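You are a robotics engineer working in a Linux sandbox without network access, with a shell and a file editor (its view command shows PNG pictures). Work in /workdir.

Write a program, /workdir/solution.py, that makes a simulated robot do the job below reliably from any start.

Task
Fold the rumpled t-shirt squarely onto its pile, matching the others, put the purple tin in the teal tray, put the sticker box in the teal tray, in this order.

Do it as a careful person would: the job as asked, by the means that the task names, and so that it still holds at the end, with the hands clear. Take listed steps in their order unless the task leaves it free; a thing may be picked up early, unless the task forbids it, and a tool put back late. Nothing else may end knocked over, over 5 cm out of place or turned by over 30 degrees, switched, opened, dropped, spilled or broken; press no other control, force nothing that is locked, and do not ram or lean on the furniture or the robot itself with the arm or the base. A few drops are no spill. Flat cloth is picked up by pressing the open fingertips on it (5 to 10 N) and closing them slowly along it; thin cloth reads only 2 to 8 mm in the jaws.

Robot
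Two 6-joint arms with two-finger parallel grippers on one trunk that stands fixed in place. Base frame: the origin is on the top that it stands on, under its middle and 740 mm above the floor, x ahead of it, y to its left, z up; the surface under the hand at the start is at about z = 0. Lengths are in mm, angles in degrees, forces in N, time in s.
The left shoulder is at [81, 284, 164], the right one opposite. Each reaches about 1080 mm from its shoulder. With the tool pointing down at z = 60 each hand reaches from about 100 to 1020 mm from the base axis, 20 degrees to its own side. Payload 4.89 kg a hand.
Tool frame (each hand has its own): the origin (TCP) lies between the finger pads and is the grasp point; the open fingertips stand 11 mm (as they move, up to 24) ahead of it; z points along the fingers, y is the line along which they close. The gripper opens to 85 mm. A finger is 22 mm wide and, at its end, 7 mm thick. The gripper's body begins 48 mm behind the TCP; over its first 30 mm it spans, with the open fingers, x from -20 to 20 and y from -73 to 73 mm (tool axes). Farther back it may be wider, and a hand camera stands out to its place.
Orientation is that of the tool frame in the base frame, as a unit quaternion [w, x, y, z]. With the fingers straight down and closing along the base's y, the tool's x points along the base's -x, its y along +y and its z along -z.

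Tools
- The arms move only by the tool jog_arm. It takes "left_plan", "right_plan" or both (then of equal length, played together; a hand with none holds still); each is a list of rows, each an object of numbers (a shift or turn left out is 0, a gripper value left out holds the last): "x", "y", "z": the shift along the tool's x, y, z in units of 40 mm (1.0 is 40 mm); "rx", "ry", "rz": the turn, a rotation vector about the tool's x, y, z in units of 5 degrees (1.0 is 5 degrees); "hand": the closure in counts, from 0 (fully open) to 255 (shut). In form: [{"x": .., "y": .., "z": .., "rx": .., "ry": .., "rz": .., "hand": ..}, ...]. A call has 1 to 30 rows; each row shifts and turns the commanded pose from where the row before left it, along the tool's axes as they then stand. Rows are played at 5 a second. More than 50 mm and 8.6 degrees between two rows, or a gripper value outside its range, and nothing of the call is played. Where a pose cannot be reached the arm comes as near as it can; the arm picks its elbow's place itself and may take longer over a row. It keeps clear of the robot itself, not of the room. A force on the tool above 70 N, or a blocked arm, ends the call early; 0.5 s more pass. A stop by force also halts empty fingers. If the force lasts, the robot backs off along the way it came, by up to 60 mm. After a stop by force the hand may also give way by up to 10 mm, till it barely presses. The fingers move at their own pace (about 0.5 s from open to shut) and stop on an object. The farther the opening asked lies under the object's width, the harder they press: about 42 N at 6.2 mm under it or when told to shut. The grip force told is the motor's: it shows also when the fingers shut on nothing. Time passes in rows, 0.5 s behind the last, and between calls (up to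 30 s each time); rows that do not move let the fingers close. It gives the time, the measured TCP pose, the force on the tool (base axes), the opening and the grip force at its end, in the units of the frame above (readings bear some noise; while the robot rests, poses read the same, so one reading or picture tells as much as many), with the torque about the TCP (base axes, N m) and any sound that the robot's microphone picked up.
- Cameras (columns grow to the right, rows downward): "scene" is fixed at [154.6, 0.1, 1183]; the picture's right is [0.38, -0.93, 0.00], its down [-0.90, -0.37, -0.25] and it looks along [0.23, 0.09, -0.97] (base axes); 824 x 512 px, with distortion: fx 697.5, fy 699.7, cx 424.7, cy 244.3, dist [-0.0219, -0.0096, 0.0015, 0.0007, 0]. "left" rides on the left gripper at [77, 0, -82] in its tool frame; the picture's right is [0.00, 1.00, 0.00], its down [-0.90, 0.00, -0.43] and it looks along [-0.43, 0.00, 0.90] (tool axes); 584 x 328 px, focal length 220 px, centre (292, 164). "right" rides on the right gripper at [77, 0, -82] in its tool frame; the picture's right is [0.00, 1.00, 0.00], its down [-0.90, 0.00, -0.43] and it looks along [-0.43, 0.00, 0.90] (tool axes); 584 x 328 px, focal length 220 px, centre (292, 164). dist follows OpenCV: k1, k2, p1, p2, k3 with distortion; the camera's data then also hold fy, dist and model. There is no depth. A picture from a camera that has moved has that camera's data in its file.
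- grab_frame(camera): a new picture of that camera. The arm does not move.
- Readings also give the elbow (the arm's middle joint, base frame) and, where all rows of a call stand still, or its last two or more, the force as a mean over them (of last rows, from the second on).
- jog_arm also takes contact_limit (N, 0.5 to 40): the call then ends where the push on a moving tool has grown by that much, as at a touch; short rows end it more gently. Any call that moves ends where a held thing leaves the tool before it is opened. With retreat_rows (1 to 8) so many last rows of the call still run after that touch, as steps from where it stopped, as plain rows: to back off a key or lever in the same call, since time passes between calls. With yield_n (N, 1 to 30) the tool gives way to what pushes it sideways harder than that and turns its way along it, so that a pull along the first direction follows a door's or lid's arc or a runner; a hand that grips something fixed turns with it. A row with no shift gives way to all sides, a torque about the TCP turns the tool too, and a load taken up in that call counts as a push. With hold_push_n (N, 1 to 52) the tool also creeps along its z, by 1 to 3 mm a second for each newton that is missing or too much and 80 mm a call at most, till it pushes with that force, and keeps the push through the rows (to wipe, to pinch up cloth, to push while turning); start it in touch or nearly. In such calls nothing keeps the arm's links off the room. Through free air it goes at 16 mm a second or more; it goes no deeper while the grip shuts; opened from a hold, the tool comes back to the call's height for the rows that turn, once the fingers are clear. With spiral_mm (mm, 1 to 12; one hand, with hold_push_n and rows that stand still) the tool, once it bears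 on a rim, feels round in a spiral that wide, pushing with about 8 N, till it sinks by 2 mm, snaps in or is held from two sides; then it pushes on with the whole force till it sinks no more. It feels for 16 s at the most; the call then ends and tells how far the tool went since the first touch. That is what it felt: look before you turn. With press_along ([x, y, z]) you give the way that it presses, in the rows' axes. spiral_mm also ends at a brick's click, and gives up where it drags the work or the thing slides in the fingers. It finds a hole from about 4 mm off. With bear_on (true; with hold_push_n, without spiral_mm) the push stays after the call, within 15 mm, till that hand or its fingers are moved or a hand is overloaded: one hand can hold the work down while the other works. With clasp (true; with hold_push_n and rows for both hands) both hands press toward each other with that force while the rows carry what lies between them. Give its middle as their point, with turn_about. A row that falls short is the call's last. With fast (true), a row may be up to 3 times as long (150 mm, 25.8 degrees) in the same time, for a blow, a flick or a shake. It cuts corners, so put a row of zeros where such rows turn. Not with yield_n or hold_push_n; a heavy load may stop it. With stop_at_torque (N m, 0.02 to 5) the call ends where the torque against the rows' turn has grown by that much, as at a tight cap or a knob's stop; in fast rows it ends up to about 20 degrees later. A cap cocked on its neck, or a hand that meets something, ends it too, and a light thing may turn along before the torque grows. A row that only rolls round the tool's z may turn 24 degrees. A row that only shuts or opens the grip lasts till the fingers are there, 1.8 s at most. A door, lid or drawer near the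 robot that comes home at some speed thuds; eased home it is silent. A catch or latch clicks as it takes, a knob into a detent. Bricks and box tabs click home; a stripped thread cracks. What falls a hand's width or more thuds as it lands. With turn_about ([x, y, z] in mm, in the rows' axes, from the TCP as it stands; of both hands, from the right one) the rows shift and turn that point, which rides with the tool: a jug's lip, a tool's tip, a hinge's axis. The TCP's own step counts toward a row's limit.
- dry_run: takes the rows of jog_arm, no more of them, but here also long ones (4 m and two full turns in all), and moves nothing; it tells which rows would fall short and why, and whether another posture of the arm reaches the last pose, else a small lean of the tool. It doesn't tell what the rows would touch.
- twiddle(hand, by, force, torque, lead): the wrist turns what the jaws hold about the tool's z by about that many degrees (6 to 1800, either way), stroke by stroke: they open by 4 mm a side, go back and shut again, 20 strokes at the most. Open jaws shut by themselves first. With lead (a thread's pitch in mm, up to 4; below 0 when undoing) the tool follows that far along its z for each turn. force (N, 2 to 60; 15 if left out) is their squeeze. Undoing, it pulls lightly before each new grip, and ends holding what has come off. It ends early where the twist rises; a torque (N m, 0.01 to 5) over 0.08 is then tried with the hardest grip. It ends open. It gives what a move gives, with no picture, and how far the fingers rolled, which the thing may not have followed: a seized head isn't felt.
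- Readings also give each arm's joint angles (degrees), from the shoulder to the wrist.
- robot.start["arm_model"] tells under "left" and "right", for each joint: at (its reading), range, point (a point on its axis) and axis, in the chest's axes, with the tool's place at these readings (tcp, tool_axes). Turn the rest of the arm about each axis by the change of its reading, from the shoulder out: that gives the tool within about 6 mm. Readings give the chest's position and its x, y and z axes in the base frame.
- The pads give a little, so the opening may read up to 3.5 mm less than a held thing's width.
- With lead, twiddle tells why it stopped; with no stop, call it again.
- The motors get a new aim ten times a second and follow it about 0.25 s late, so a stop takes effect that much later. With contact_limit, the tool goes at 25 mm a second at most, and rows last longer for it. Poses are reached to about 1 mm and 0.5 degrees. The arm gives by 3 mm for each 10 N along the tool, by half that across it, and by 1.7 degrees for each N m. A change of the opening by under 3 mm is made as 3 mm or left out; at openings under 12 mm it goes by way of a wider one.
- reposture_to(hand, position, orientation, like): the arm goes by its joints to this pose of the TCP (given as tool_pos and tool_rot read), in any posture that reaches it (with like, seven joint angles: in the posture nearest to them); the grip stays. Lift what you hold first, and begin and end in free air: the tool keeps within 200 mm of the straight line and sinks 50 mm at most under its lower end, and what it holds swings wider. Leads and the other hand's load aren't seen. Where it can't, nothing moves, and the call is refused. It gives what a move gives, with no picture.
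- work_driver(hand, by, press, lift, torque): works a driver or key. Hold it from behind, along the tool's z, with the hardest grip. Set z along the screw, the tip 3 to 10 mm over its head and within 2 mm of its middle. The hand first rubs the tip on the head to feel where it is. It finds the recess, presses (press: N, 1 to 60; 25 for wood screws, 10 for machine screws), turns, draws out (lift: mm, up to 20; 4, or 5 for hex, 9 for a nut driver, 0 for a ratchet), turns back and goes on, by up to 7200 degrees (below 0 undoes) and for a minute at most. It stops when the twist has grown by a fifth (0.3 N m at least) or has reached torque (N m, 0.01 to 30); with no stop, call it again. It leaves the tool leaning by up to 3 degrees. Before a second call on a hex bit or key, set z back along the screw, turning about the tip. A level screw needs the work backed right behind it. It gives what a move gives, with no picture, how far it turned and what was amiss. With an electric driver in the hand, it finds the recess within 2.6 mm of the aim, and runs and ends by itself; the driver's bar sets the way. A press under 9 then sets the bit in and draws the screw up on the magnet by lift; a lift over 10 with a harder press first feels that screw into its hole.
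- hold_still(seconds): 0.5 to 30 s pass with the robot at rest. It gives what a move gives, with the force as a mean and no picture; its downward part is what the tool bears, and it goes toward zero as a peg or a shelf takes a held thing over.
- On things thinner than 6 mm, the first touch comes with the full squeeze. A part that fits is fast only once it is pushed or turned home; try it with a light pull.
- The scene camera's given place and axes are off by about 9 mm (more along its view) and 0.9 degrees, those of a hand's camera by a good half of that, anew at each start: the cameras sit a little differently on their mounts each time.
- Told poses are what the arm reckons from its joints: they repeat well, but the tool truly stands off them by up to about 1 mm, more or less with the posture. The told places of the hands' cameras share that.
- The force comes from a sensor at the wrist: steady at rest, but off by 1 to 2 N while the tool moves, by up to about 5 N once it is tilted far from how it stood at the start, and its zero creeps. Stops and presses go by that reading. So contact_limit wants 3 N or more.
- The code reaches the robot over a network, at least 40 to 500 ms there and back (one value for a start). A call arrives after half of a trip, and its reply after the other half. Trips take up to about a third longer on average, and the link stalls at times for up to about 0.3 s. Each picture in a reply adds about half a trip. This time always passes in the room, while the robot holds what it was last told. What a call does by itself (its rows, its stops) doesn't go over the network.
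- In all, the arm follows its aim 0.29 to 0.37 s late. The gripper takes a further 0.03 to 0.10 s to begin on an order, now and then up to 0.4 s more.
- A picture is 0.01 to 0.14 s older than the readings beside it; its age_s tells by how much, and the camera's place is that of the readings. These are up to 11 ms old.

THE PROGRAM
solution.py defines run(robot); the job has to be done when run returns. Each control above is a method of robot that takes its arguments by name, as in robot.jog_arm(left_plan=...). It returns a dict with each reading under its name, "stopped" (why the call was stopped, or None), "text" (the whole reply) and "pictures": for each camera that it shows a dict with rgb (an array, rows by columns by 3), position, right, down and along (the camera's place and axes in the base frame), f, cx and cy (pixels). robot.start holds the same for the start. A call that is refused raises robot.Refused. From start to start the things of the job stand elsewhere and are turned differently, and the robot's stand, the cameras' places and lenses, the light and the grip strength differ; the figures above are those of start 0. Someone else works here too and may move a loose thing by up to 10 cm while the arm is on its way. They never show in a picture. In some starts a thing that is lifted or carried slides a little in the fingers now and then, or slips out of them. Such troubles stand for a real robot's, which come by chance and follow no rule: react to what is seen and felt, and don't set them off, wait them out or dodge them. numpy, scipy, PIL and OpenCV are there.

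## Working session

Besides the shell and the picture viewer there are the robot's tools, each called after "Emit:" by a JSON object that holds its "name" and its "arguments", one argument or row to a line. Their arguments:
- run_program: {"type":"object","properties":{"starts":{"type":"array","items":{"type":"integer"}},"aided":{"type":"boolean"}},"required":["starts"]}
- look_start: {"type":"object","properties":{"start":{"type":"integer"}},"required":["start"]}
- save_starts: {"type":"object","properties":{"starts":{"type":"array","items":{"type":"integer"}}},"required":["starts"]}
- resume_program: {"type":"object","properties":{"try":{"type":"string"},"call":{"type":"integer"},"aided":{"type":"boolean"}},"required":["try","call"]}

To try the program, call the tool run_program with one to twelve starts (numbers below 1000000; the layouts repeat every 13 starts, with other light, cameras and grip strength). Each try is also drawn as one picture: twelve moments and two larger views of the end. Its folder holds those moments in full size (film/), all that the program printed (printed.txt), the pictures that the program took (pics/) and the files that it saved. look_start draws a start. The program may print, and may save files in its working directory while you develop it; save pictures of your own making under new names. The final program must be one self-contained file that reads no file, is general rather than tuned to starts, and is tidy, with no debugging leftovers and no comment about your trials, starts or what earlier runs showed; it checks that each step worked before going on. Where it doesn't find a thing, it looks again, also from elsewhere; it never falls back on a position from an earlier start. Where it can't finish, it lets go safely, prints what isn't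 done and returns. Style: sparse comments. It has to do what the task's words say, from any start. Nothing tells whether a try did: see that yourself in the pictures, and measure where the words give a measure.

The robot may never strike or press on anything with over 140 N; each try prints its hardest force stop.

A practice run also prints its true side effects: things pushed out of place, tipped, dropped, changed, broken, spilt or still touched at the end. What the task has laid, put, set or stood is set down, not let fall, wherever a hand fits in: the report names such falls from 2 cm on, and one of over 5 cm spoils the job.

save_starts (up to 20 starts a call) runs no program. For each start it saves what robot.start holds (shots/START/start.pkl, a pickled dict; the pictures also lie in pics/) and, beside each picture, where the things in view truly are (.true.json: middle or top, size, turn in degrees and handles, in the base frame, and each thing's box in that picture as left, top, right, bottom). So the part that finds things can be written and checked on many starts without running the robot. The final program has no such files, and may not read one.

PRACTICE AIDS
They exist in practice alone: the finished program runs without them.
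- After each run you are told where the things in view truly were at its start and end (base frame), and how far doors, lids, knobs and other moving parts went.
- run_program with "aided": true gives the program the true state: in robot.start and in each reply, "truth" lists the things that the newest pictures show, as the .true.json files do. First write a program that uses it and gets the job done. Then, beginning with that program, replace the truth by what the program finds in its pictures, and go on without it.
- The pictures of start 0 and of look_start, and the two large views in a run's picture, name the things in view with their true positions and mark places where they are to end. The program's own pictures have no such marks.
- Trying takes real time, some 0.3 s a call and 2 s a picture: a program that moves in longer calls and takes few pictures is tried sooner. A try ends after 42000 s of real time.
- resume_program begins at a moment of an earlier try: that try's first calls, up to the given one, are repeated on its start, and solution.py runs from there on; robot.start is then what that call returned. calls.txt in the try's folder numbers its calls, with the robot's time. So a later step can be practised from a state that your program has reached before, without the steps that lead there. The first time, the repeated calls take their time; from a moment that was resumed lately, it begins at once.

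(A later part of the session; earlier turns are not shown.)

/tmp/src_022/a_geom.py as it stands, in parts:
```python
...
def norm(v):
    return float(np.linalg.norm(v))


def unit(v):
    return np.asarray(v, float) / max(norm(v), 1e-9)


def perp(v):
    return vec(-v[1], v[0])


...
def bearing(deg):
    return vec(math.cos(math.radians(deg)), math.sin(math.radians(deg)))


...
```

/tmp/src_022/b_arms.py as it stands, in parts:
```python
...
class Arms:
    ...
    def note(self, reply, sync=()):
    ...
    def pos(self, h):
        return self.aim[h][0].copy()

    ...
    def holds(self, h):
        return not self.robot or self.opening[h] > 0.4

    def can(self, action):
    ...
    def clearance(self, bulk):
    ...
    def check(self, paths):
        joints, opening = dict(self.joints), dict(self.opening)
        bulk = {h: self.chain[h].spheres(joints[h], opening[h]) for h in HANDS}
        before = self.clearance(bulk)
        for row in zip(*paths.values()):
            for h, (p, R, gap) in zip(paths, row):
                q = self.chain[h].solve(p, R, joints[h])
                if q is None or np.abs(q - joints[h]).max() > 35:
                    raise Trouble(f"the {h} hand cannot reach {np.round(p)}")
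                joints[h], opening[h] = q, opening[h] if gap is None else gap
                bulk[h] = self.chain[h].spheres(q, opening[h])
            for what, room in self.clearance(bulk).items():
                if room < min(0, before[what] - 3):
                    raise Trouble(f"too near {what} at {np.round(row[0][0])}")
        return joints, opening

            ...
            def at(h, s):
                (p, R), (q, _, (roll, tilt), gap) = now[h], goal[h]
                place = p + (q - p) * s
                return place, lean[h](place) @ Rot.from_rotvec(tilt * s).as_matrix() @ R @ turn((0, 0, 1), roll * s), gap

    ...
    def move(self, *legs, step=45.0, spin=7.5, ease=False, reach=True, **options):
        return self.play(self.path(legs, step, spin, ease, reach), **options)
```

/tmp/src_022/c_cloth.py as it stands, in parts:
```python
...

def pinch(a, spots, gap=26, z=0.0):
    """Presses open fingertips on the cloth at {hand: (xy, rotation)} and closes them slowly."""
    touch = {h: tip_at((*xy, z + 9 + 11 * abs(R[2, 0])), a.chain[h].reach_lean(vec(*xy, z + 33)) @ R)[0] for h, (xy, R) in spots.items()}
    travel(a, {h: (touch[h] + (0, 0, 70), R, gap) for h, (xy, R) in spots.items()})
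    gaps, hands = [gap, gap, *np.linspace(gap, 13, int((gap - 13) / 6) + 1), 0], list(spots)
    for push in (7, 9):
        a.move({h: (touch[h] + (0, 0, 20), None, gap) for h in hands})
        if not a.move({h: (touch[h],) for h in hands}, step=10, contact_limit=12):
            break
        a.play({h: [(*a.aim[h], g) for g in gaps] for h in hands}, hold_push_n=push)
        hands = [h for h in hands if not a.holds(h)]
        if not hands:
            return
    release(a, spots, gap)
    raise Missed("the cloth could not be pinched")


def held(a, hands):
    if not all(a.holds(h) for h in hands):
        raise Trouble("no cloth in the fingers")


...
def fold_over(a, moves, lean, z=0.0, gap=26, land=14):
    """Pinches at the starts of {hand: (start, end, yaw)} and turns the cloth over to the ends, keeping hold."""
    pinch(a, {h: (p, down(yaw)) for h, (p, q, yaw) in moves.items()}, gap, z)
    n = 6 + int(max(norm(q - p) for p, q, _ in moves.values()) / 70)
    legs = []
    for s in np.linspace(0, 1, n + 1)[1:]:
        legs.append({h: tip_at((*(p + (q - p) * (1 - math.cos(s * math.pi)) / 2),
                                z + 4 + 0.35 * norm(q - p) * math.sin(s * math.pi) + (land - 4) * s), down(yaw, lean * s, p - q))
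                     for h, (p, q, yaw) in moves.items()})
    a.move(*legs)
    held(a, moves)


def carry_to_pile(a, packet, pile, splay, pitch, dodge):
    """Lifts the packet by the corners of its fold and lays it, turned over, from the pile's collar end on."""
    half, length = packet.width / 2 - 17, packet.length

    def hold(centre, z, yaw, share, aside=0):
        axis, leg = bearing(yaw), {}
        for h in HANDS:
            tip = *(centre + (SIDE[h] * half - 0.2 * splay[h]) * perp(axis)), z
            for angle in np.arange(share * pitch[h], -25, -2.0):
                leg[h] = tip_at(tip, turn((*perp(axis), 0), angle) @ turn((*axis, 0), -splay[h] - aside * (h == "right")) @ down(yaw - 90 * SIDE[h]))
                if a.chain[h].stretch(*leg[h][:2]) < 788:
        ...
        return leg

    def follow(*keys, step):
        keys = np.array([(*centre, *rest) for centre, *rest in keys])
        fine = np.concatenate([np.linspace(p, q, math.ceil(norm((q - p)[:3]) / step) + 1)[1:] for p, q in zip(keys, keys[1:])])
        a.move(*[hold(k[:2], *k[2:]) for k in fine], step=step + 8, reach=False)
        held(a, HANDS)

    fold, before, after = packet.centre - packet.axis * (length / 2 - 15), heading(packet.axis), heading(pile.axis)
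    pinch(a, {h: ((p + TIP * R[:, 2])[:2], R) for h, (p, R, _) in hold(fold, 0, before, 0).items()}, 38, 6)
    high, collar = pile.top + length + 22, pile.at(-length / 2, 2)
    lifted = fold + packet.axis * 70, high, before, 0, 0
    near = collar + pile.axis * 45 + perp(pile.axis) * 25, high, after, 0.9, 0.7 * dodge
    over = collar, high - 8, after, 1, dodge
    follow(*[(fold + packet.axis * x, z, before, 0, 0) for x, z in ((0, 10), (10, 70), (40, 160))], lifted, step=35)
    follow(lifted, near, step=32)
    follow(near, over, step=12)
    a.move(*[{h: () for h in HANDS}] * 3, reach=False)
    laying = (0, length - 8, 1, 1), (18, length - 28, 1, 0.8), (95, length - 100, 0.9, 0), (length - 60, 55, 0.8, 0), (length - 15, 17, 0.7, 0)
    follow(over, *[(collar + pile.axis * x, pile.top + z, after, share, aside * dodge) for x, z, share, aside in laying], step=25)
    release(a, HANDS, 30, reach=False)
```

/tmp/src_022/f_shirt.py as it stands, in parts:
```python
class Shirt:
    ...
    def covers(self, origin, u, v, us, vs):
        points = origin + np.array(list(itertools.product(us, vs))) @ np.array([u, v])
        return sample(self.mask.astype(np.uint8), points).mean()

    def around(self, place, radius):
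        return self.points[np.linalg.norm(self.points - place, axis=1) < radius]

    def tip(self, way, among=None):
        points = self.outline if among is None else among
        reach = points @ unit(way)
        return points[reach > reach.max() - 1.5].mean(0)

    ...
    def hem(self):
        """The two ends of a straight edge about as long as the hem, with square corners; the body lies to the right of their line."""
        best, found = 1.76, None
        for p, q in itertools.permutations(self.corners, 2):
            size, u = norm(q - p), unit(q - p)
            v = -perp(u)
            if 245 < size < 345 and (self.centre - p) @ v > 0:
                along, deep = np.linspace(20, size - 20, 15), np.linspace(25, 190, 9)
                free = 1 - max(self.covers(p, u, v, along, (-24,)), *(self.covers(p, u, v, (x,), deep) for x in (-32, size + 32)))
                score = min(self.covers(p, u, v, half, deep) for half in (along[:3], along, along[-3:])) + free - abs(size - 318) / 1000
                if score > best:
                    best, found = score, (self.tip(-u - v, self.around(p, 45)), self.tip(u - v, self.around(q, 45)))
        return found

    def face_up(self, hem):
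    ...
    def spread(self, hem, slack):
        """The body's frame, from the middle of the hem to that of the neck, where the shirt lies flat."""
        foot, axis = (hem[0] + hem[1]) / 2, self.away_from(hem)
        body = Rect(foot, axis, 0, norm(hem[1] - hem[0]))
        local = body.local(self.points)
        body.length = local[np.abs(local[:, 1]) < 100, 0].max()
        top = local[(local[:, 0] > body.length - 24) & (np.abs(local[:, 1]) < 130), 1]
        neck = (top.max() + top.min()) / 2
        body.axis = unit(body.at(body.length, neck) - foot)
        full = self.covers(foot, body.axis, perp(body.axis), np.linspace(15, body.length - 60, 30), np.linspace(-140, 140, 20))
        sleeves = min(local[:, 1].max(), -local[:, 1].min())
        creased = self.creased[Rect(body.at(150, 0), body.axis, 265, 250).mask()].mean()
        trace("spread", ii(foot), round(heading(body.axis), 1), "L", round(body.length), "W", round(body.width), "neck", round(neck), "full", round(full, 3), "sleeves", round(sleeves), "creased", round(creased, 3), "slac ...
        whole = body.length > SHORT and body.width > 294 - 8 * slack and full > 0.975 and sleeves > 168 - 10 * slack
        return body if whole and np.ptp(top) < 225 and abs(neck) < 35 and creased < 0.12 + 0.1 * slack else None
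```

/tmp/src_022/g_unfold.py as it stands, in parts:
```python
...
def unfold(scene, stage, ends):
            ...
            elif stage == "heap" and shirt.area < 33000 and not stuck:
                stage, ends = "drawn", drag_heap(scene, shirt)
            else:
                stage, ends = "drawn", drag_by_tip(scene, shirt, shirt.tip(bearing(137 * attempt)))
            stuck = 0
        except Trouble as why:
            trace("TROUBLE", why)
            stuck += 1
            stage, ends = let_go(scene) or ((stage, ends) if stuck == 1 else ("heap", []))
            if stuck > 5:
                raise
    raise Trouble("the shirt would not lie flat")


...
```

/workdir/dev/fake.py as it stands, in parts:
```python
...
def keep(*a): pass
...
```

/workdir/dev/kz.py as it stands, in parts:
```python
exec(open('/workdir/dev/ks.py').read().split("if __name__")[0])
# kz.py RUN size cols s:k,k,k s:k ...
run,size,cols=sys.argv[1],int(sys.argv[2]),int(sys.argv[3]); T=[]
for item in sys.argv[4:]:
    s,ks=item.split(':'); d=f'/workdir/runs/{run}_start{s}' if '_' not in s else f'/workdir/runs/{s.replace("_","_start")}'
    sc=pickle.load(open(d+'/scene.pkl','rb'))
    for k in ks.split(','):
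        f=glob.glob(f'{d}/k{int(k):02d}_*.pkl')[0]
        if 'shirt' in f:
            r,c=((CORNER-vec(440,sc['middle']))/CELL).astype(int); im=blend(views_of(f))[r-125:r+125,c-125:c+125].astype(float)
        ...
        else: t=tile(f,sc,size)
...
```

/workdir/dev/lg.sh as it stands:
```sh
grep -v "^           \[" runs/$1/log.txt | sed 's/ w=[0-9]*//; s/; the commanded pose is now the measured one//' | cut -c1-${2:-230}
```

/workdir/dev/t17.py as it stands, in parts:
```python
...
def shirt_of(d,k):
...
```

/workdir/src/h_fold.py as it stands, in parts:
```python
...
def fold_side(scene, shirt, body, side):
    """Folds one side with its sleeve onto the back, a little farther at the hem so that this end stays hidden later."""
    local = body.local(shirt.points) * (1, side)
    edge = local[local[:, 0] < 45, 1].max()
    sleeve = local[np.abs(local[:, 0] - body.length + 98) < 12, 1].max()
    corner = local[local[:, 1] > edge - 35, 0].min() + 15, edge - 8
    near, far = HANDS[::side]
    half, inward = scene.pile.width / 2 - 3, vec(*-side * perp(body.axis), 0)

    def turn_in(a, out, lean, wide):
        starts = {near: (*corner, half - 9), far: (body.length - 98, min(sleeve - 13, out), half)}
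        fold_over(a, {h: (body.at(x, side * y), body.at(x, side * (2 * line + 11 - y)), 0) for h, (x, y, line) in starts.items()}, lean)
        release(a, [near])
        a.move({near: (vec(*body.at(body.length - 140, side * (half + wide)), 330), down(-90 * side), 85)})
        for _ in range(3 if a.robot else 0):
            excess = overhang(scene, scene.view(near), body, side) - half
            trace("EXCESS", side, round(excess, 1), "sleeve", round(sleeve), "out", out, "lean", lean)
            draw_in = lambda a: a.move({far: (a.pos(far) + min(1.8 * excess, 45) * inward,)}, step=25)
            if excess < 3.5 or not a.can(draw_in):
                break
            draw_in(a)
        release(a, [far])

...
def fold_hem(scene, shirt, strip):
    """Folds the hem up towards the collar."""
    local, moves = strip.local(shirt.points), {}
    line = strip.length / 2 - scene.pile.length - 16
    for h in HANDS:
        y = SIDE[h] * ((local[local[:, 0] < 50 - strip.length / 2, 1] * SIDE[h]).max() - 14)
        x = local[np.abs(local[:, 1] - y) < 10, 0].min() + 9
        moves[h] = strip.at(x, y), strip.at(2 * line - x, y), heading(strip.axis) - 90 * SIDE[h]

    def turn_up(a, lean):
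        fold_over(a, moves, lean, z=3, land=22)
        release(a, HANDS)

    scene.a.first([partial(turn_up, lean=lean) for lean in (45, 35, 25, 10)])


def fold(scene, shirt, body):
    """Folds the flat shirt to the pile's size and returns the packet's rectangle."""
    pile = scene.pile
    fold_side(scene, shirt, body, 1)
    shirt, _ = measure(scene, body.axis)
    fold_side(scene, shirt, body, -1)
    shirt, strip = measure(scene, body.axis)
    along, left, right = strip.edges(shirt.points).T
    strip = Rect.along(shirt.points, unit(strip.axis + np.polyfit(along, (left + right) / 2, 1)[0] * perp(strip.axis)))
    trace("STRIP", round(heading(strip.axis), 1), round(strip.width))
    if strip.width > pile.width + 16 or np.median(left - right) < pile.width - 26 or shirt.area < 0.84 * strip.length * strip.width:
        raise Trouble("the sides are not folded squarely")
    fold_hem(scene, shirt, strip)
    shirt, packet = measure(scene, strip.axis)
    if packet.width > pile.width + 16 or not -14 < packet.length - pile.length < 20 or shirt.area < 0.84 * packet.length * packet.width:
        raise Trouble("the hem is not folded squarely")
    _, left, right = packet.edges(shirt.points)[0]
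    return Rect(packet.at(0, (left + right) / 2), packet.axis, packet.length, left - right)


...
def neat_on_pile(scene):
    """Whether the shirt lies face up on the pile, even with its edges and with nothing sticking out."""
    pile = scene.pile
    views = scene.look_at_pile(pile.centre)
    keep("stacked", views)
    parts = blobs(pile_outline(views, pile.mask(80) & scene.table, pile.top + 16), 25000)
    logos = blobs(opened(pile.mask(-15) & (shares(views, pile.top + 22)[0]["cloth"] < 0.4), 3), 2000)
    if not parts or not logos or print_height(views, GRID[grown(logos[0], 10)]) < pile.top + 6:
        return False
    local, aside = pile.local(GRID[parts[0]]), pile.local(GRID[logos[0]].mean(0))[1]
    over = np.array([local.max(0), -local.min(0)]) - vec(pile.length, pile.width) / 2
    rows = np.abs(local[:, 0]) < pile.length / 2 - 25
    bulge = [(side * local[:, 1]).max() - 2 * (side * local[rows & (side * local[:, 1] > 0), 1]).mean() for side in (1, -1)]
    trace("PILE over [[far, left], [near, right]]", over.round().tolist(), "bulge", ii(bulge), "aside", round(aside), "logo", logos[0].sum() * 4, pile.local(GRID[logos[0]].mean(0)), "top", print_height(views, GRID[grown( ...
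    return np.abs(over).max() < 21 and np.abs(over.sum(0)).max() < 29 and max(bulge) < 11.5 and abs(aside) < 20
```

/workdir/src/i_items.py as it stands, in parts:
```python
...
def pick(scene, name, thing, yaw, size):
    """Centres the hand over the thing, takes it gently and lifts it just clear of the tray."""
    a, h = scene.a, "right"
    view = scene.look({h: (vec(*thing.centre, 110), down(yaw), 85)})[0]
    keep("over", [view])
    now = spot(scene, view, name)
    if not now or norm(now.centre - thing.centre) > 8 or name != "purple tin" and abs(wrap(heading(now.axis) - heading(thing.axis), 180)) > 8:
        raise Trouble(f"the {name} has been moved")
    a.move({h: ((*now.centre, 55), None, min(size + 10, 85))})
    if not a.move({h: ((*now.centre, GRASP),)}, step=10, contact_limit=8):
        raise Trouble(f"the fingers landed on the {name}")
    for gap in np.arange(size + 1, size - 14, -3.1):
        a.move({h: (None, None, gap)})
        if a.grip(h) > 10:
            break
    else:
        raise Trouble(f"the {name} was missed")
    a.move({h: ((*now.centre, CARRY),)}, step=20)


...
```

```bash
cd /workdir; for s in 118 124 119; do echo == $s; grep -B22 -m1 "KEEP.*stacked" runs/022_start$s/log.txt | sed 's/ w=[0-9]*//' | cut -c1-190 | grep -v "^cannot"; done; python3 dev/kz.py 022 300 6 118:13,16,19,20 117:6,12 124:10,13,16,17 124:25,32 119:8,13,14 128:19,20
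```

```text
== 118
    #316 t=617.8 n=10  | l [500, 126, 324] e=[2, 0, -3] F=[0.6, -1.3, -1.2] g=6.6/13.1 | r [509, -22, 325] e=[1, 0, -3] F=[1.1, -0.6, -1.2] g=5.1/3.8  
           [[534, -36, 114], [523, 85, 132], [508, 104, 176], [511, 59, 129]] [494, 63, 72] 0.1 320.0
    #317 t=621.4 n=13  | l [229, -156, 322] e=[2, 0, -1] F=[-1.4, -0.8, -1.3] g=5.9/11.7 | r [203, -301, 322] e=[0, 1, -1] F=[2.1, -1.2, -0.5] g=4.7/2.4  
           [[177, -321, 112], [210, -191, 130], [204, -172, 175], [190, -241, 122]] [158, -205, 79] 0.12 317.0
    #318 t=623.4 n=5  | l [182, -173, 313] e=[2, 0, 0] F=[-0.4, -0.5, -1.4] g=5.9/11.7 | r [156, -319, 313] e=[1, 1, 0] F=[2.6, -1.1, -0.7] g=3.1/28.0  
           [[150, -345, 107], [163, -210, 122], [157, -190, 168], [149, -268, 116]] [134, -231, 72] 0.1 308.0
    #319 t=625.0 n=3  | l [182, -173, 313] e=[2, 0, 0] F=[-0.7, -0.5, -1.7] g=5.9/11.6 | r [156, -319, 313] e=[0, 1, 0] F=[3.0, -1.3, -0.8] g=3.1/27.8  
           [[150, -345, 107], [166, -210, 122], [160, -190, 168], [149, -268, 116]] [139, -232, 72] 0.1 308.0
    #320 t=629.3 n=16  | l [394, -209, 81] e=[-1, 0, -1] F=[-4.6, 0.3, 6.2] g=7.0/15.2 | r [369, -355, 82] e=[-1, 0, 0] F=[-1.1, 0.7, 5.1] g=3.1/27.4  
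           [[194, -371, 23], [219, -211, 57], [256, -208, 70], [182, -284, 55]] [148, -235, 53] 0.32 90.0
    #321 t=631.1 n=1  | l [394, -209, 81] e=[-1, -1, -1] F=[-0.6, -0.3, -1.7] g=30.0/0.1 | r [369, -355, 81] e=[-1, 0, -1] F=[1.5, -0.6, 0.1] g=30.0/0.0  
           [[196, -369, 19], [218, -211, 57], [255, -208, 71], [182, -284, 55]] [147, -235, 52] 0.33 93.0
    #322 t=632.5 n=2  | l [412, -200, 158] e=[0, 0, -2] F=[-0.6, -1.0, -1.3] g=30.0/0.1 | r [387, -347, 160] e=[-1, 0, -1] F=[2.2, -0.6, 0.1] g=30.4/0.0  
           [[195, -369, 19], [218, -211, 57], [255, -208, 70], [182, -284, 55]] [147, -235, 52] 0.33 93.0
    #325 t=634.4 n=1  | l [413, -201, 168] e=[1, 0, -2] F=[-0.6, -0.3, -1.5] g=30.0/0.1  
           [[195, -369, 19], [218, -211, 57], [255, -208, 70], [182, -284, 55]] [147, -235, 52] 0.33 93.0
    #326 t=638.2 n=14  | l [404, 284, 468] e=[4, -1, -2] F=[-0.4, -0.5, -0.7] g=30.0/0.1  
           [[195, -369, 19], [218, -211, 57], [255, -208, 70], [182, -284, 55]] [147, -235, 52] 0.33 93.0
    #327 t=641.8 n=13  | r [423, -339, 339] e=[0, 0, -1] F=[1.2, 0.0, -0.5] g=85.0/0.1  
           [[195, -369, 19], [218, -211, 57], [255, -208, 70], [182, -284, 55]] [147, -235, 52] 0.33 93.0
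    #330 t=644.6 n=5  | r [424, -199, 339] e=[1, 1, -1] F=[1.3, -0.4, -0.8] g=85.0/0.1  
           [[195, -369, 19], [218, -211, 57], [255, -208, 70], [182, -284, 55]] [147, -235, 52] 0.33 93.0
KEEP 22 stacked call 331 t 644.6 {'name': 'orange t-shirt', 'centre': [272.0, -270.0, 66.0], 'corners': [[166.0, -386.0, 52.0], [360.0, -362.0, 70.0], [388.0, -196.0, 68.0], [180.0, -153.0, 
== 124
    #261 t=490.4 n=10  | l [495, -25, 320] e=[1, -1, -3] F=[-1.2, 1.1, 0.2] g=4.3/28.4 | r [498, -175, 323] e=[0, 0, -3] F=[-0.4, 1.3, -0.3] g=4.7/28.7  
           [[521, -155, 123], [514, -57, 132], [486, -131, 155], [519, -79, 148]] [494, -106, 66] 0.09 317.0
    #262 t=494.7 n=17  | l [217, -451, 308] e=[0, 0, -3] F=[-0.1, 2.5, 1.9] g=4.0/28.6 | r [199, -596, 319] e=[-1, 1, 0] F=[1.6, 2.0, -0.5] g=4.3/28.3  
           [[174, -599, 119], [191, -486, 127], [161, -530, 145], [189, -524, 141]] [142, -523, 78] 0.12 314.0
    #263 t=496.5 n=5  | l [171, -472, 298] e=[0, 0, -3] F=[-0.1, 2.6, 2.0] g=4.0/28.4 | r [154, -616, 310] e=[0, 1, 0] F=[1.2, 2.5, -0.3] g=4.3/28.6  
           [[132, -624, 112], [154, -513, 121], [116, -547, 137], [143, -547, 134]] [117, -547, 71] 0.1 305.0
    #264 t=497.9 n=3  | l [171, -472, 297] e=[0, 0, -3] F=[0.2, 2.6, 1.6] g=4.0/28.3 | r [153, -616, 310] e=[-1, 1, 0] F=[1.4, 2.5, 0.4] g=4.3/29.1  
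           [[136, -624, 112], [155, -513, 121], [118, -547, 137], [145, -548, 134]] [120, -548, 71] 0.11 305.0
    #265 t=502.0 n=16  | l [377, -490, 82] e=[-2, 0, 1] F=[-4.3, 3.2, 10.4] g=4.3/28.9 | r [369, -641, 83] e=[-1, 0, 1] F=[-3.3, 1.6, 8.4] g=5.6/28.4  
           [[189, -630, 57], [207, -510, 60], [200, -545, 61], [221, -555, 55]] [136, -549, 51] 0.33 91.0
    #266 t=504.4 n=1  | l [378, -490, 84] e=[-1, 0, 2] F=[-0.2, 1.7, 1.2] g=30.1/0.1 | r [369, -642, 85] e=[-1, -1, 2] F=[0.8, 1.4, 0.4] g=30.1/0.0  
           [[189, -630, 56], [207, -510, 59], [200, -545, 60], [222, -555, 55]] [137, -549, 50] 0.33 92.0
    #267 t=505.6 n=2  | l [391, -474, 155] e=[-1, 0, -4] F=[-0.1, 1.6, 1.1] g=30.1/0.2 | r [386, -633, 161] e=[-1, 0, 0] F=[0.8, 1.0, -0.2] g=30.1/0.1  
           [[189, -630, 56], [207, -510, 59], [200, -545, 60], [222, -555, 55]] [137, -549, 50] 0.34 92.0
    #270 t=507.1 n=1  | l [391, -474, 166] e=[-1, 0, -4] F=[0.2, 1.8, 1.0] g=30.1/0.0  
           [[189, -630, 56], [207, -510, 59], [200, -545, 60], [222, -555, 55]] [137, -549, 50] 0.34 92.0
    #271 t=512.7 n=20  | l [403, 284, 468] e=[3, -1, -2] F=[-0.2, 0.4, 0.9] g=30.1/0.0  
           [[189, -630, 56], [207, -510, 59], [200, -545, 60], [222, -555, 55]] [137, -549, 50] 0.34 92.0
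    #272 t=516.1 n=13  | r [417, -632, 339] e=[0, 1, -1] F=[1.8, 0.6, 0.0] g=84.9/0.1  
           [[189, -630, 56], [207, -510, 59], [200, -545, 60], [222, -555, 55]] [137, -549, 50] 0.34 92.0
    #275 t=518.4 n=5  | r [416, -493, 339] e=[0, 0, -1] F=[1.5, 0.0, 0.7] g=84.9/0.1  
           [[189, -630, 56], [207, -510, 59], [200, -545, 60], [222, -555, 55]] [137, -549, 50] 0.34 92.0
KEEP 19 stacked call 276 t 518.4 {'name': 'orange t-shirt', 'centre': [269.0, -559.0, 66.0], 'corners': [[161.0, -664.0, 56.0], [361.0, -658.0, 74.0], [373.0, -475.0, 56.0], [174.0, -447.0, 
== 119
    #220 t=376.8 n=10  | l [497, 127, 322] e=[0, 0, -3] F=[0.2, -1.4, -0.8] g=7.1/9.1 | r [497, -13, 323] e=[1, 0, -2] F=[0.5, 1.3, 0.0] g=6.7/6.1  
           [[522, 14, 129], [507, 86, 121], [496, 12, 163], [519, 15, 142]] [494, 63, 75] 0.08 318.0
    #221 t=380.7 n=14  | l [204, -185, 318] e=[-1, 0, -2] F=[0.9, -0.3, -1.1] g=6.7/7.7 | r [224, -325, 318] e=[2, -1, -2] F=[2.1, 2.3, 1.4] g=6.3/5.8  
           [[228, -303, 124], [205, -227, 117], [197, -301, 158], [223, -303, 138]] [192, -253, 80] 0.08 314.0
    #222 t=382.5 n=5  | l [165, -216, 309] e=[0, 0, -2] F=[0.8, -0.1, -1.7] g=6.7/7.8 | r [184, -355, 309] e=[2, -1, -2] F=[2.1, 0.9, 1.6] g=6.3/5.2  
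           [[174, -336, 115], [149, -258, 109], [146, -332, 150], [171, -336, 129]] [132, -285, 74] 0.09 306.0
    #223 t=383.8 n=3  | l [165, -216, 309] e=[0, 0, -2] F=[0.8, 0.0, -1.4] g=6.7/7.4 | r [184, -355, 309] e=[2, -1, -2] F=[2.1, 1.3, 1.8] g=6.3/5.3  
           [[177, -336, 115], [155, -258, 109], [147, -332, 149], [173, -336, 129]] [135, -286, 73] 0.08 305.0
    #224 t=387.9 n=16  | l [378, -190, 81] e=[-1, -1, -1] F=[-2.2, 0.1, 4.4] g=8.0/10.2 | r [396, -328, 82] e=[0, 0, 0] F=[-3.1, 0.8, 10.6] g=8.0/10.0  
           [[218, -335, 58], [214, -236, 64], [223, -319, 77], [225, -335, 61]] [153, -278, 53] 0.3 89.0
    #225 t=389.9 n=1  | l [378, -190, 81] e=[-1, -1, -1] F=[0.8, 0.0, -0.2] g=29.6/0.0 | r [397, -328, 82] e=[0, 0, 0] F=[1.9, 0.7, 1.6] g=30.4/0.1  
           [[218, -335, 57], [213, -236, 62], [222, -319, 77], [225, -335, 61]] [153, -278, 53] 0.3 89.0
    #226 t=391.1 n=2  | l [393, -176, 159] e=[-1, 0, -2] F=[0.2, 0.2, -1.1] g=29.6/0.2 | r [411, -315, 158] e=[0, 0, -3] F=[2.5, 0.4, 1.4] g=30.4/0.1  
           [[218, -335, 57], [213, -236, 62], [222, -319, 77], [225, -335, 61]] [153, -278, 53] 0.3 89.0
    #229 t=392.4 n=1  | l [392, -176, 168] e=[-1, -1, -2] F=[0.6, 0.4, -1.1] g=29.6/0.0  
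           [[218, -335, 57], [213, -236, 62], [222, -319, 77], [225, -335, 61]] [153, -278, 53] 0.3 89.0
    #230 t=395.8 n=13  | l [400, 285, 467] e=[0, 0, -3] F=[-0.1, -0.6, -1.0] g=29.6/0.0  
           [[218, -335, 57], [213, -236, 62], [222, -319, 77], [225, -335, 61]] [153, -278, 53] 0.3 89.0
    #231 t=399.6 n=15  | r [432, -350, 337] e=[2, -1, -3] F=[1.3, -0.6, 0.8] g=85.3/0.0  
           [[218, -335, 57], [213, -236, 62], [222, -319, 77], [225, -335, 61]] [153, -278, 53] 0.3 89.0
    #234 t=401.8 n=5  | r [431, -209, 338] e=[1, -1, -2] F=[2.1, -1.7, 0.9] g=85.3/0.2  
           [[218, -335, 57], [213, -236, 62], [222, -319, 77], [225, -335, 61]] [153, -278, 53] 0.3 89.0
KEEP 16 stacked call 235 t 401.8 {'name': 'orange t-shirt', 'centre': [282.0, -278.0, 67.0], 'corners': [[155.0, -188.0, 47.0], [171.0, -373.0, 65.0], [388.0, -346.0, 70.0], [374.0, -179.0, 
```

View /workdir/pics/v.png

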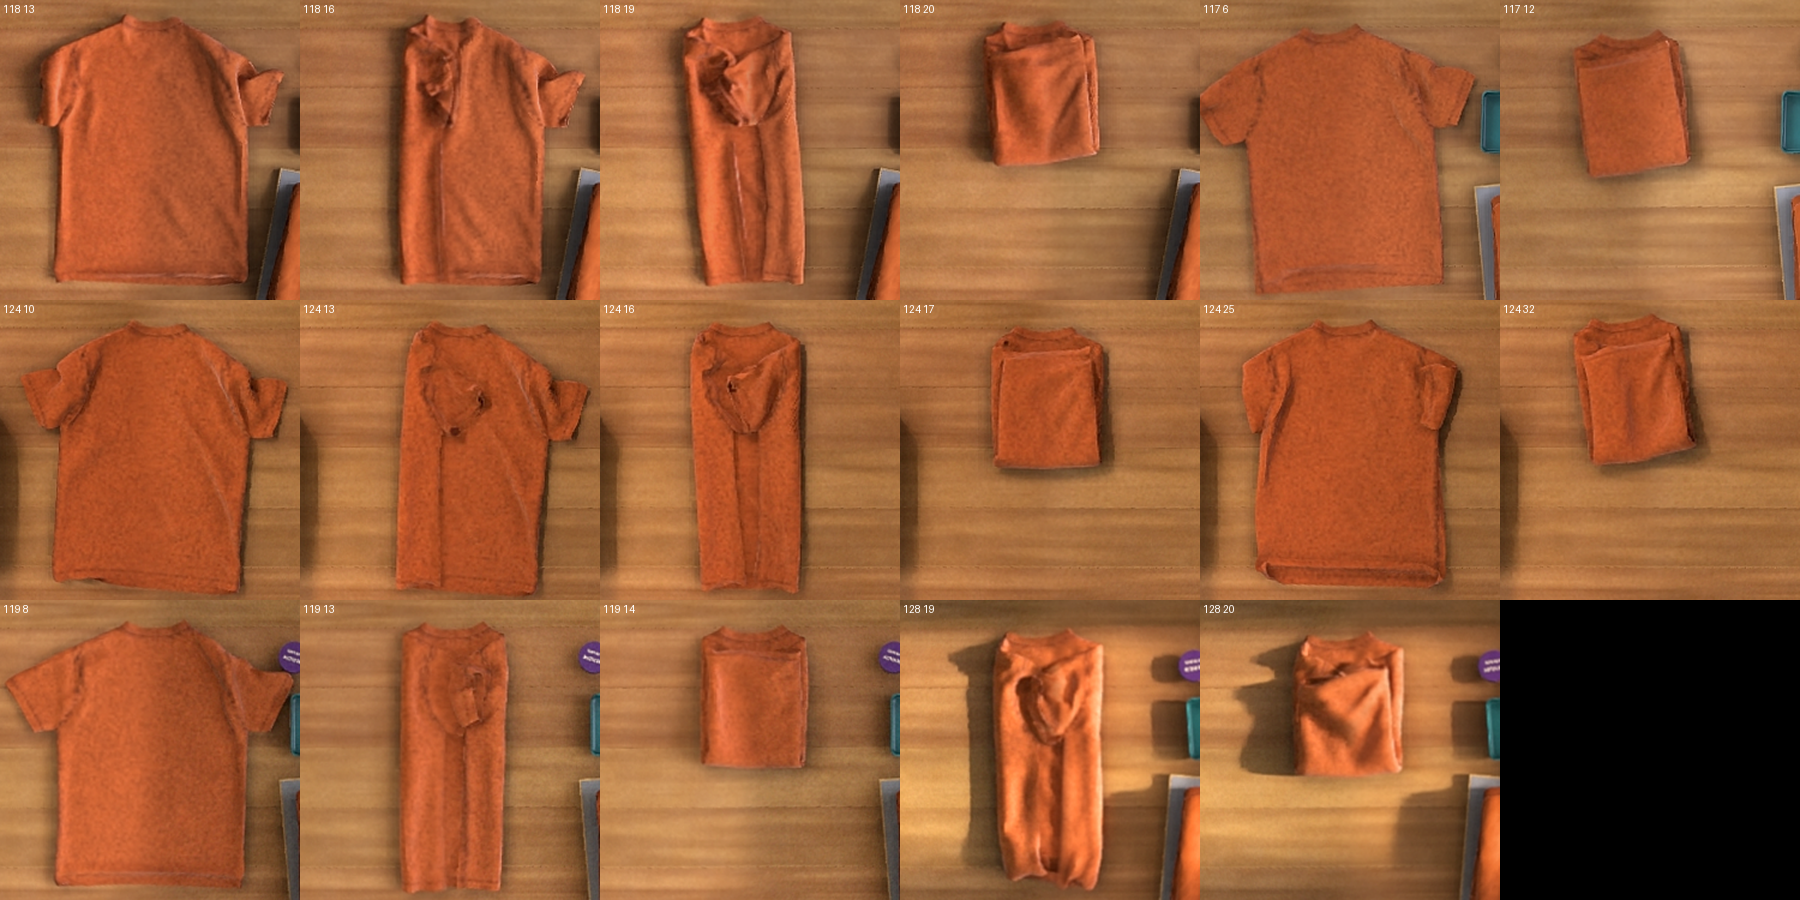

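```bash
cd /workdir; cat > dev/t35.py <<'EOF'
import re,glob,numpy as np
for d in sorted(glob.glob('/workdir/runs/0*_start*')):
    if int(d.split('/')[-1][:3])<19: continue
    try: L=[l for l in open(d+'/log.txt').read().split('\n') if not l.startswith(('cannot','           ['))]
    except: continue
    for i,l in enumerate(L):
        m=re.match(r'KEEP (\d+) stacked .*?(\{.*\})',l)
        if not m: continue
        t=eval(m[2]); j=max(k for k in range(i) if 'hold_push_n' in L[k]); rect=[x for x in L[:j] if x.startswith('RECT')][-1].split()
        G=[[float(g) for g in re.findall(r'g=([\d.]+)/',L[k])] for k in range(j,j+6)]
        P=re.findall(r'\| [lr] (\[.*?\])',L[j])
        c=np.array(t['corners'])[:,:2]; c=c[np.argsort(c[:,0])]
        pile=[x for x in L[i:i+3] if x.startswith('PILE')]
        print(d[-12:],m[1],'packet',rect[4],rect[5],'near w %.0f far w %.0f'%(np.linalg.norm(c[0]-c[1]),np.linalg.norm(c[2]-c[3])),'gaps',G[0],G[1],G[4],'open',t['lies_open'],pile[0][38:72] if pile else '')
EOF
python3 dev/t35.py
```

```text
/019_start68 11 packet 233 188 near w 177 far w 170 gaps [7.0, 6.3] [6.7, 4.8] [6.3, 4.4] open 0.31  [[6.0, 2.0], [4.0, 20.0]] bulge [
/020_start79 14 packet 227 189 near w 191 far w 174 gaps [7.1, 7.1] [6.8, 6.8] [6.8, 6.5] open 0.31  [[3.0, 4.0], [12.0, 18.0]] bulge 
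/020_start81 12 packet 232 173 near w 162 far w 165 gaps [8.8, 8.1] [8.1, 7.3] [7.5, 6.8] open 0.28  [[6.0, -3.0], [7.0, 11.0]] bulge 
/020_start83 12 packet 230 174 near w 164 far w 148 gaps [6.0, 7.6] [5.3, 7.1] [5.3, 6.4] open 0.29  [[3.0, 4.0], [4.0, -4.0]] bulge [
/020_start84 17 packet 231 186 near w 197 far w 177 gaps [7.2, 8.4] [6.7, 7.2] [6.4, 6.7] open 0.32  [[3.0, 12.0], [13.0, 16.0]] bulge
/020_start85 12 packet 234 172 near w 190 far w 170 gaps [4.7, 5.9] [4.7, 4.7] [3.9, 4.3] open 0.31  [[0.0, 15.0], [1.0, 17.0]] bulge 
/020_start89 15 packet 231 188 near w 174 far w 184 gaps [6.4, 8.4] [6.0, 7.6] [5.2, 7.6] open 0.31  [[3.0, 7.0], [13.0, 13.0]] bulge 
022_start117 14 packet 233 184 near w 203 far w 177 gaps [7.6, 7.2] [6.8, 6.8] [6.4, 6.4] open 0.32  [[4.0, 17.0], [7.0, 13.0]] bulge 
022_start117 28 packet 236 183 near w 188 far w 177 gaps [7.2, 7.6] [6.8, 6.8] [6.4, 6.4] open 0.31  [[5.0, 15.0], [12.0, 9.0]] bulge 
022_start118 22 packet 237 195 near w 233 far w 168 gaps [6.6, 7.0] [6.6, 5.1] [5.9, 3.1] open 0.33  [[2.0, 11.0], [17.0, 33.0]] bulge
022_start119 16 packet 235 183 near w 186 far w 168 gaps [8.4, 8.0] [7.1, 6.7] [6.7, 6.3] open 0.3  [[3.0, 14.0], [4.0, -1.0]] bulge 
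022_start120 17 packet 237 194 near w 177 far w 169 gaps [6.8, 6.1] [6.5, 4.6] [6.1, 4.2] open 0.31  [[4.0, 10.0], [9.0, 9.0]] bulge [
022_start121 16 packet 235 177 near w 169 far w 166 gaps [6.5, 5.9] [6.5, 4.9] [5.2, 4.3] open 0.3  [[4.0, -0.0], [6.0, 5.0]] bulge [
022_start122 15 packet 231 190 near w 181 far w 169 gaps [7.3, 5.9] [6.6, 5.2] [6.3, 4.9] open 0.29  [[9.0, 7.0], [3.0, 6.0]] bulge [5
022_start124 19 packet 235 192 near w 217 far w 183 gaps [6.5, 7.1] [4.3, 4.7] [4.0, 4.3] open 0.34  [[1.0, 27.0], [14.0, 14.0]] bulge
022_start124 34 packet 242 187 near w 194 far w 185 gaps [6.8, 4.0] [6.5, 4.0] [4.7, 3.7] open 0.34  [[6.0, 10.0], [21.0, 23.0]] bulge
022_start125 16 packet 232 176 near w 185 far w 161 gaps [7.1, 7.1] [6.4, 6.9] [6.4, 6.0] open 0.29  [[3.0, 8.0], [4.0, 7.0]] bulge [6
022_start127 27 packet 241 191 near w 164 far w 173 gaps [7.6, 7.2] [6.8, 6.8] [6.4, 6.0] open 0.32  [[11.0, 10.0], [15.0, 2.0]] bulge
022_start128 22 packet 239 188 near w 203 far w 172 gaps [7.2, 6.8] [6.5, 6.5] [6.5, 6.1] open 0.32  [[6.0, 16.0], [13.0, 13.0]] bulge
```

```bash
cd /workdir; cat > dev/t36.py <<'EOF'
exec(open('/workdir/dev/t17.py').read().split("if __name__=='__main__':\n  for")[0])
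import re
for d in sorted(glob.glob('/workdir/runs/0*_start*')):
    if int(d.split('/')[-1][:3])<19: continue
    try: L=[l for l in open(d+'/log.txt').read().split('\n') if not l.startswith(('cannot','           ['))]
    except: continue
    for i,l in enumerate(L):
        m=re.match(r'KEEP (\d+) stacked .*?(\{.*\})',l)
        if not m: continue
        j=max(k for k in range(i) if 'hold_push_n' in L[k]); rect=[x for x in L[:j] if x.startswith('RECT')][-1].split()
        k=int([x for x in L[:j] if re.match(r'KEEP \d+ shirt',x)][-1].split()[1]); sh=shirt_of(d,k); ax=bearing(float(rect[3]))
        G=[[float(g) for g in re.findall(r'g=([\d.]+)/',L[k])] for k in range(j,j+6)]
        P=[np.array(eval(p),float) for p in re.findall(r'\| [lr] (\[.*?\])',L[j])]; F=[eval(p)[2] for p in re.findall(r'F=(\[.*?\])',L[j])]
        out=[]
        for n,p in enumerate(P):
            near=sh.points-p[:2]; dep=-(near[np.abs(near@perp(ax))<10]@ax).min(); side=(near[np.abs(near@ax)<15]@perp(ax)*(1,-1)[n]).max()
            out.append(f'depth {dep:.0f} side {side:.0f} z {p[2]:.0f} F {F[n]} gap {G[0][n]} {G[4][n]}')
        print(d[-8:],' | '.join(out))
EOF
python3 dev/t36.py
```

```text
_start68 depth 8 side 6 z 31 F 6.7 gap 7.0 6.3 | depth 11 side 12 z 32 F 6.9 gap 6.3 4.4
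_start79 depth 13 side 13 z 32 F 8.2 gap 7.1 6.8 | depth 12 side 17 z 33 F 8.2 gap 7.1 6.5
_start81 depth 14 side 15 z 33 F 7.3 gap 8.8 7.5 | depth 14 side 18 z 34 F 7.4 gap 8.1 6.8
_start83 depth 10 side 14 z 31 F 8.1 gap 6.0 5.3 | depth 13 side 19 z 34 F 7.2 gap 7.6 6.4
_start84 depth 15 side 15 z 31 F 8.7 gap 7.2 6.4 | depth 16 side 20 z 34 F 7.4 gap 8.4 6.7
_start85 depth 14 side 15 z 32 F 7.1 gap 4.7 3.9 | depth 10 side 23 z 33 F 7.3 gap 5.9 4.3
_start89 depth 13 side 15 z 32 F 6.9 gap 6.4 5.2 | depth 11 side 18 z 33 F 7.3 gap 8.4 7.6
start117 depth 14 side 15 z 33 F 7.5 gap 7.6 6.4 | depth 11 side 19 z 34 F 7.3 gap 7.2 6.4
start117 depth 11 side 14 z 33 F 7.2 gap 7.2 6.4 | depth 9 side 19 z 34 F 7.8 gap 7.6 6.4
start118 depth 10 side 15 z 32 F 8.0 gap 6.6 5.9 | depth 7 side 19 z 34 F 7.8 gap 7.0 3.1
start119 depth 11 side 15 z 32 F 7.5 gap 8.4 6.7 | depth 10 side 19 z 34 F 7.0 gap 8.0 6.3
start120 depth 11 side 14 z 33 F 8.6 gap 6.8 6.1 | depth 8 side 17 z 35 F 7.3 gap 6.1 4.2
start121 depth 10 side 15 z 32 F 7.1 gap 6.5 5.2 | depth 14 side 18 z 33 F 8.6 gap 5.9 4.3
start122 depth 12 side 14 z 32 F 6.0 gap 7.3 6.3 | depth 12 side 16 z 34 F 7.9 gap 5.9 4.9
start124 depth 10 side 14 z 33 F 7.1 gap 6.5 4.0 | depth 11 side 18 z 34 F 6.5 gap 7.1 4.3
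start124 depth 9 side 16 z 33 F 7.5 gap 6.8 4.7 | depth 6 side 18 z 34 F 6.6 gap 4.0 3.7
start125 depth 12 side 15 z 32 F 6.9 gap 7.1 6.4 | depth 9 side 18 z 34 F 7.6 gap 7.1 6.0
start127 depth 12 side 14 z 33 F 7.3 gap 7.6 6.4 | depth 11 side 19 z 34 F 7.2 gap 7.2 6.0
start128 depth 8 side 16 z 32 F 8.1 gap 7.2 6.5 | depth 8 side 17 z 33 F 8.8 gap 6.8 6.1
```

```bash
cd /workdir; for s in 121 124 128; do echo == $s; sh dev/lg.sh 022_start$s 170 | grep -B13 -A12 "was missed" | grep -v "^KEEP" | grep "ITEM\|TROUBLE\|contact\|n=1 "; done; tail -5 runs/022_start128/calls.txt
```

```text
== 121
ITEM purple tin [ 605.64552239 -230.88059701] 45 51.497474670410156 51.497474670410156 tray [ 480.44986712 -309.25102682] 90 168.0 100.0
    #270 t=429.1 n=3 {'contact_limit': 8} | r [603, -230, 21] e=[-2, -1, -4] F=[0.3, -1.1, 0.3] g=61.2/0.0  
    #271 t=429.9 n=1  | r [603, -230, 21] e=[-2, -1, -4] F=[0.4, -1.2, 0.5] g=52.4/0.0  
    #272 t=430.8 n=1  | r [603, -230, 21] e=[-2, -1, -4] F=[0.2, -0.9, 1.1] g=49.1/0.1  
    #273 t=431.6 n=1  | r [603, -230, 22] e=[-2, -1, -4] F=[0.9, -1.3, 0.6] g=46.4/0.5  
    #274 t=433.1 n=1  | r [604, -230, 22] e=[-2, -1, -3] F=[1.9, -0.1, 2.8] g=43.6/1.0  
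    #275 t=434.7 n=1  | r [603, -230, 22] e=[-2, -1, -3] F=[0.3, 1.3, 4.0] g=40.9/0.1  
TROUBLE the purple tin was missed
    #280 t=436.8 n=1  | r [604, -230, 146] e=[-2, -1, -4] F=[0.0, -0.3, -0.4] g=40.9/0.0  
ITEM purple tin [ 677.23475046 -197.47134935] 90 52.0 52.0 tray [ 479.3190258  -309.25970581] 90 168.0 100.0
== 124
ITEM sticker box [ 574.94575472 -552.93396226] 90 72.0 48.0 tray [ 475.13089256 -518.07896626] 93 171.3445587158203 102.70272827148438
    #554 t=1009.5 n=3 {'contact_limit': 8} | r [574, -553, 25] e=[0, 1, 0] F=[0.8, 0.4, 1.4] g=58.3/0.1  
    #555 t=1010.7 n=1  | r [574, -553, 25] e=[0, 1, 0] F=[0.5, 0.4, 1.4] g=49.3/0.0  
    #556 t=1012.3 n=1  | r [574, -553, 25] e=[0, 1, 0] F=[0.8, 0.0, 1.5] g=46.5/0.1  
    #557 t=1013.9 n=1  | r [574, -553, 25] e=[0, 1, 0] F=[0.7, 0.1, 1.4] g=43.1/0.1  
    #558 t=1015.5 n=1  | r [574, -553, 25] e=[0, 1, 0] F=[1.0, 0.4, 1.3] g=40.3/0.0  
    #559 t=1017.1 n=1  | r [574, -553, 25] e=[0, 1, 0] F=[0.6, 0.3, 1.3] g=36.3/0.1  
TROUBLE the sticker box was missed
    #564 t=1020.0 n=1  | r [574, -553, 150] e=[0, 1, 0] F=[0.7, -0.2, -0.1] g=36.3/0.0  
ITEM sticker box [ 555.03797468 -480.34752589] 86 75.38446044921875 50.73298263549805 tray [ 475.72047059 -517.64188235] 90 170.0 106.0
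== 128
ITEM sticker box [ 605.62903226 -308.09907834] 101 75.73966217041016 49.852333068847656 tray [ 478.52108006 -269.19990526] 94 173.6650390625 102.67855834960938
    #388 t=748.0 n=3 {'contact_limit': 8} | r [603, -307, 25] e=[-1, 0, 0] F=[0.3, 0.0, 0.4] g=60.0/0.0  
    #389 t=749.3 n=1  | r [603, -307, 25] e=[-1, 0, 0] F=[-0.3, -0.1, 0.4] g=50.7/0.1  
    #390 t=751.2 n=1  | r [603, -307, 25] e=[-1, 0, 0] F=[-0.2, -0.2, 0.4] g=47.7/0.0  
    #391 t=752.4 n=1  | r [603, -307, 25] e=[-1, 0, 0] F=[-0.3, -0.3, 0.2] g=44.8/0.1  
    #392 t=754.3 n=1  | r [603, -307, 25] e=[-1, 0, 0] F=[-0.2, -0.3, 0.5] g=41.6/0.1  
    #393 t=756.1 n=1  | r [603, -307, 25] e=[-1, 0, 0] F=[-0.2, -0.2, 0.6] g=38.8/0.2  
TROUBLE the sticker box was missed
    #398 t=759.7 n=1  | r [604, -307, 150] e=[0, 0, 0] F=[-0.2, -0.4, -0.2] g=38.8/0.1  
ITEM sticker box [ 608.096      -373.35771429] 90 76.0 50.0 tray [ 478.96268304 -269.1554086 ] 94 173.29078674316406 103.17758178710938
436 804.5 s dry_run
437 806.1 s jog_arm
438 806.5 s grab_frame
439 807.1 s dry_run
440 808.5 s jog_arm
```

```bash
cd /workdir; python3 - <<'EOF'
def sub(p,*pairs):
    s=open(p).read()
    for a,b in pairs:
        assert s.count(a)==1,(p,a,s.count(a))
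        s=s.replace(a,b)
    open(p,'w').write(s)
sub('src/b_arms.py',
('''        before = self.clearance(bulk)
''','''        before, leeway = self.clearance(bulk), 8 if self.robot else 0
'''),
('if room < min(0, before[what] - 3):','if room < min(0, before[what] - 3) - leeway:'))
sub('src/c_cloth.py',
('def pinch(a, spots, gap=26, z=0.0):','def pinch(a, spots, gap=26, z=0.0, push=7.0):'),
('    for push in (7, 9):','    for force in (push, 9.5):'),
('hold_push_n=push)','hold_push_n=force)'),
('''    a.move(*legs)
    held(a, moves)
''','''    a.move(*legs)
'''),
('half, length = packet.width / 2 - 17, packet.length','half, length, bite = packet.width / 2 - 17, packet.length, 20'),
('(length / 2 - 15), heading','(length / 2 - bite), heading'),
('.items()}, 38, 6)','.items()}, 46, 6, 9.5)'),
('high, collar = pile.top + length + 22, pile.at(-length / 2, 2)','high, collar = pile.top + length + 17, pile.at(2 - length / 2, 1)'),
('laying = (0, length - 8, 1, 1), (18, length - 28, 1, 0.8), (95, length - 100, 0.9, 0), (length - 60, 55, 0.8, 0), (length - 15, 17, 0.7, 0)',
 'laying = (0, length - 13, 1, 1), (18, length - 33, 1, 0.8), (95, length - 105, 0.9, 0), (length - 65, 55, 0.8, 0), (length - bite, 17, 0.7, 0)'))
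sub('src/f_shirt.py',
('''                if score > best:
                    best, found = score, (self.tip(-u - v, self.around(p, 45)), self.tip(u - v, self.around(q, 45)))
        return found
''','''                ends = score > best and (self.tip(-u - v, self.around(p, 45)), self.tip(u - v, self.around(q, 45)))
                if ends and self.unbroken(*ends):
                    best, found = score, ends
        return found

    def unbroken(self, p, q):
        """Tells a hem from the shirt's side, which is longer and has the notch of the armpit."""
        size, u = norm(q - p), unit(q - p)
        return 258 < size < 336 and self.covers(p, u, -perp(u), np.linspace(20, size - 20, 40), (22,)) == 1
'''),
('abs(neck) < 35 and creased < 0.12 + 0.1 * slack','abs(neck) < 35 + 10 * slack and creased < 0.21 + 0.1 * slack'))
sub('src/g_unfold.py',
('((stage, ends) if stuck == 1 else ("heap", []))','((stage, ends) if stuck == 1 and ends else ("heap", []))'))
sub('src/h_fold.py',
('half, inward = scene.pile.width / 2 - 3,','half, inward = scene.pile.width / 2 - 6,'),
('(*corner, half - 9)','(*corner, half - 6)'),
('''            draw_in = lambda a: a.move({far: (a.pos(far) + min(1.8 * excess, 45) * inward,)}, step=25)
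            if excess < 3.5 or not a.can(draw_in):
''','''            goal = a.pos(far) + min(1.8 * excess, 45) * inward
            draw_in = lambda a: a.move({far: (goal + (0, 0, 30),)}, {far: (goal,)}, step=25)
            if excess < 3.5 or not a.holds(far) or not a.can(draw_in):
'''),
('scene.pile.length - 16','scene.pile.length - 8'),
('not -14 < packet.length - pile.length < 20','not -18 < packet.length - pile.length < 16'),
('np.abs(over).max() < 21 and np.abs(over.sum(0)).max() < 29','np.abs(over).max() < 19 and np.abs(over.sum(0)).max() < 27'))
sub('src/i_items.py',
('''    keep("over", [view])
''','''    keep("over", [view])
    a.note(a.robot.hold_still(seconds=0.5), [h])
'''))
EOF
python3 dev/t33.py; sed -n '/^def put_in_tray/,$p' src/i_items.py
```

```text
216 153 3 28
def put_in_tray(scene, name, beside=None):
    a, tried, free = scene.a, [], vec(560, scene.middle)
    for _ in range(9):
        try:
            tray, _ = find(scene, "teal tray")
            other = find(scene, beside)[0] if beside else None
            thing, view = find(scene, name)
            trace("ITEM", name, thing.centre, round(heading(thing.axis)), thing.length, thing.width, "tray", tray.centre, round(heading(tray.axis)), tray.length, tray.width)
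            if lies_in(thing, tray):
                return
            yaw, size = plan_grasp(thing, name, view, tray, tried)
            tried.append(yaw)
            pick(scene, name, thing, yaw, size)
            if size > thing.width:  # held by its ends it leaves the fingers no room in the tray
                set_down(scene, name, free)
                tried = []
            else:
                along = -np.sign(tray.local(other.centre)[0]) * 37 if other else np.sign(tray.axis[1]) * 45
                set_down(scene, name, tray.at(along, 0), wrap(heading(tray.axis) - yaw, 180) + yaw)
        except Trouble as why:
            trace("TROUBLE", why)
            if a.grip("right") > 8 and a.opening["right"] > 15:
                set_down(scene, name, free)
            rise(a, ["right"], 110)
    raise Trouble(f"the {name} would not go in the tray")
```

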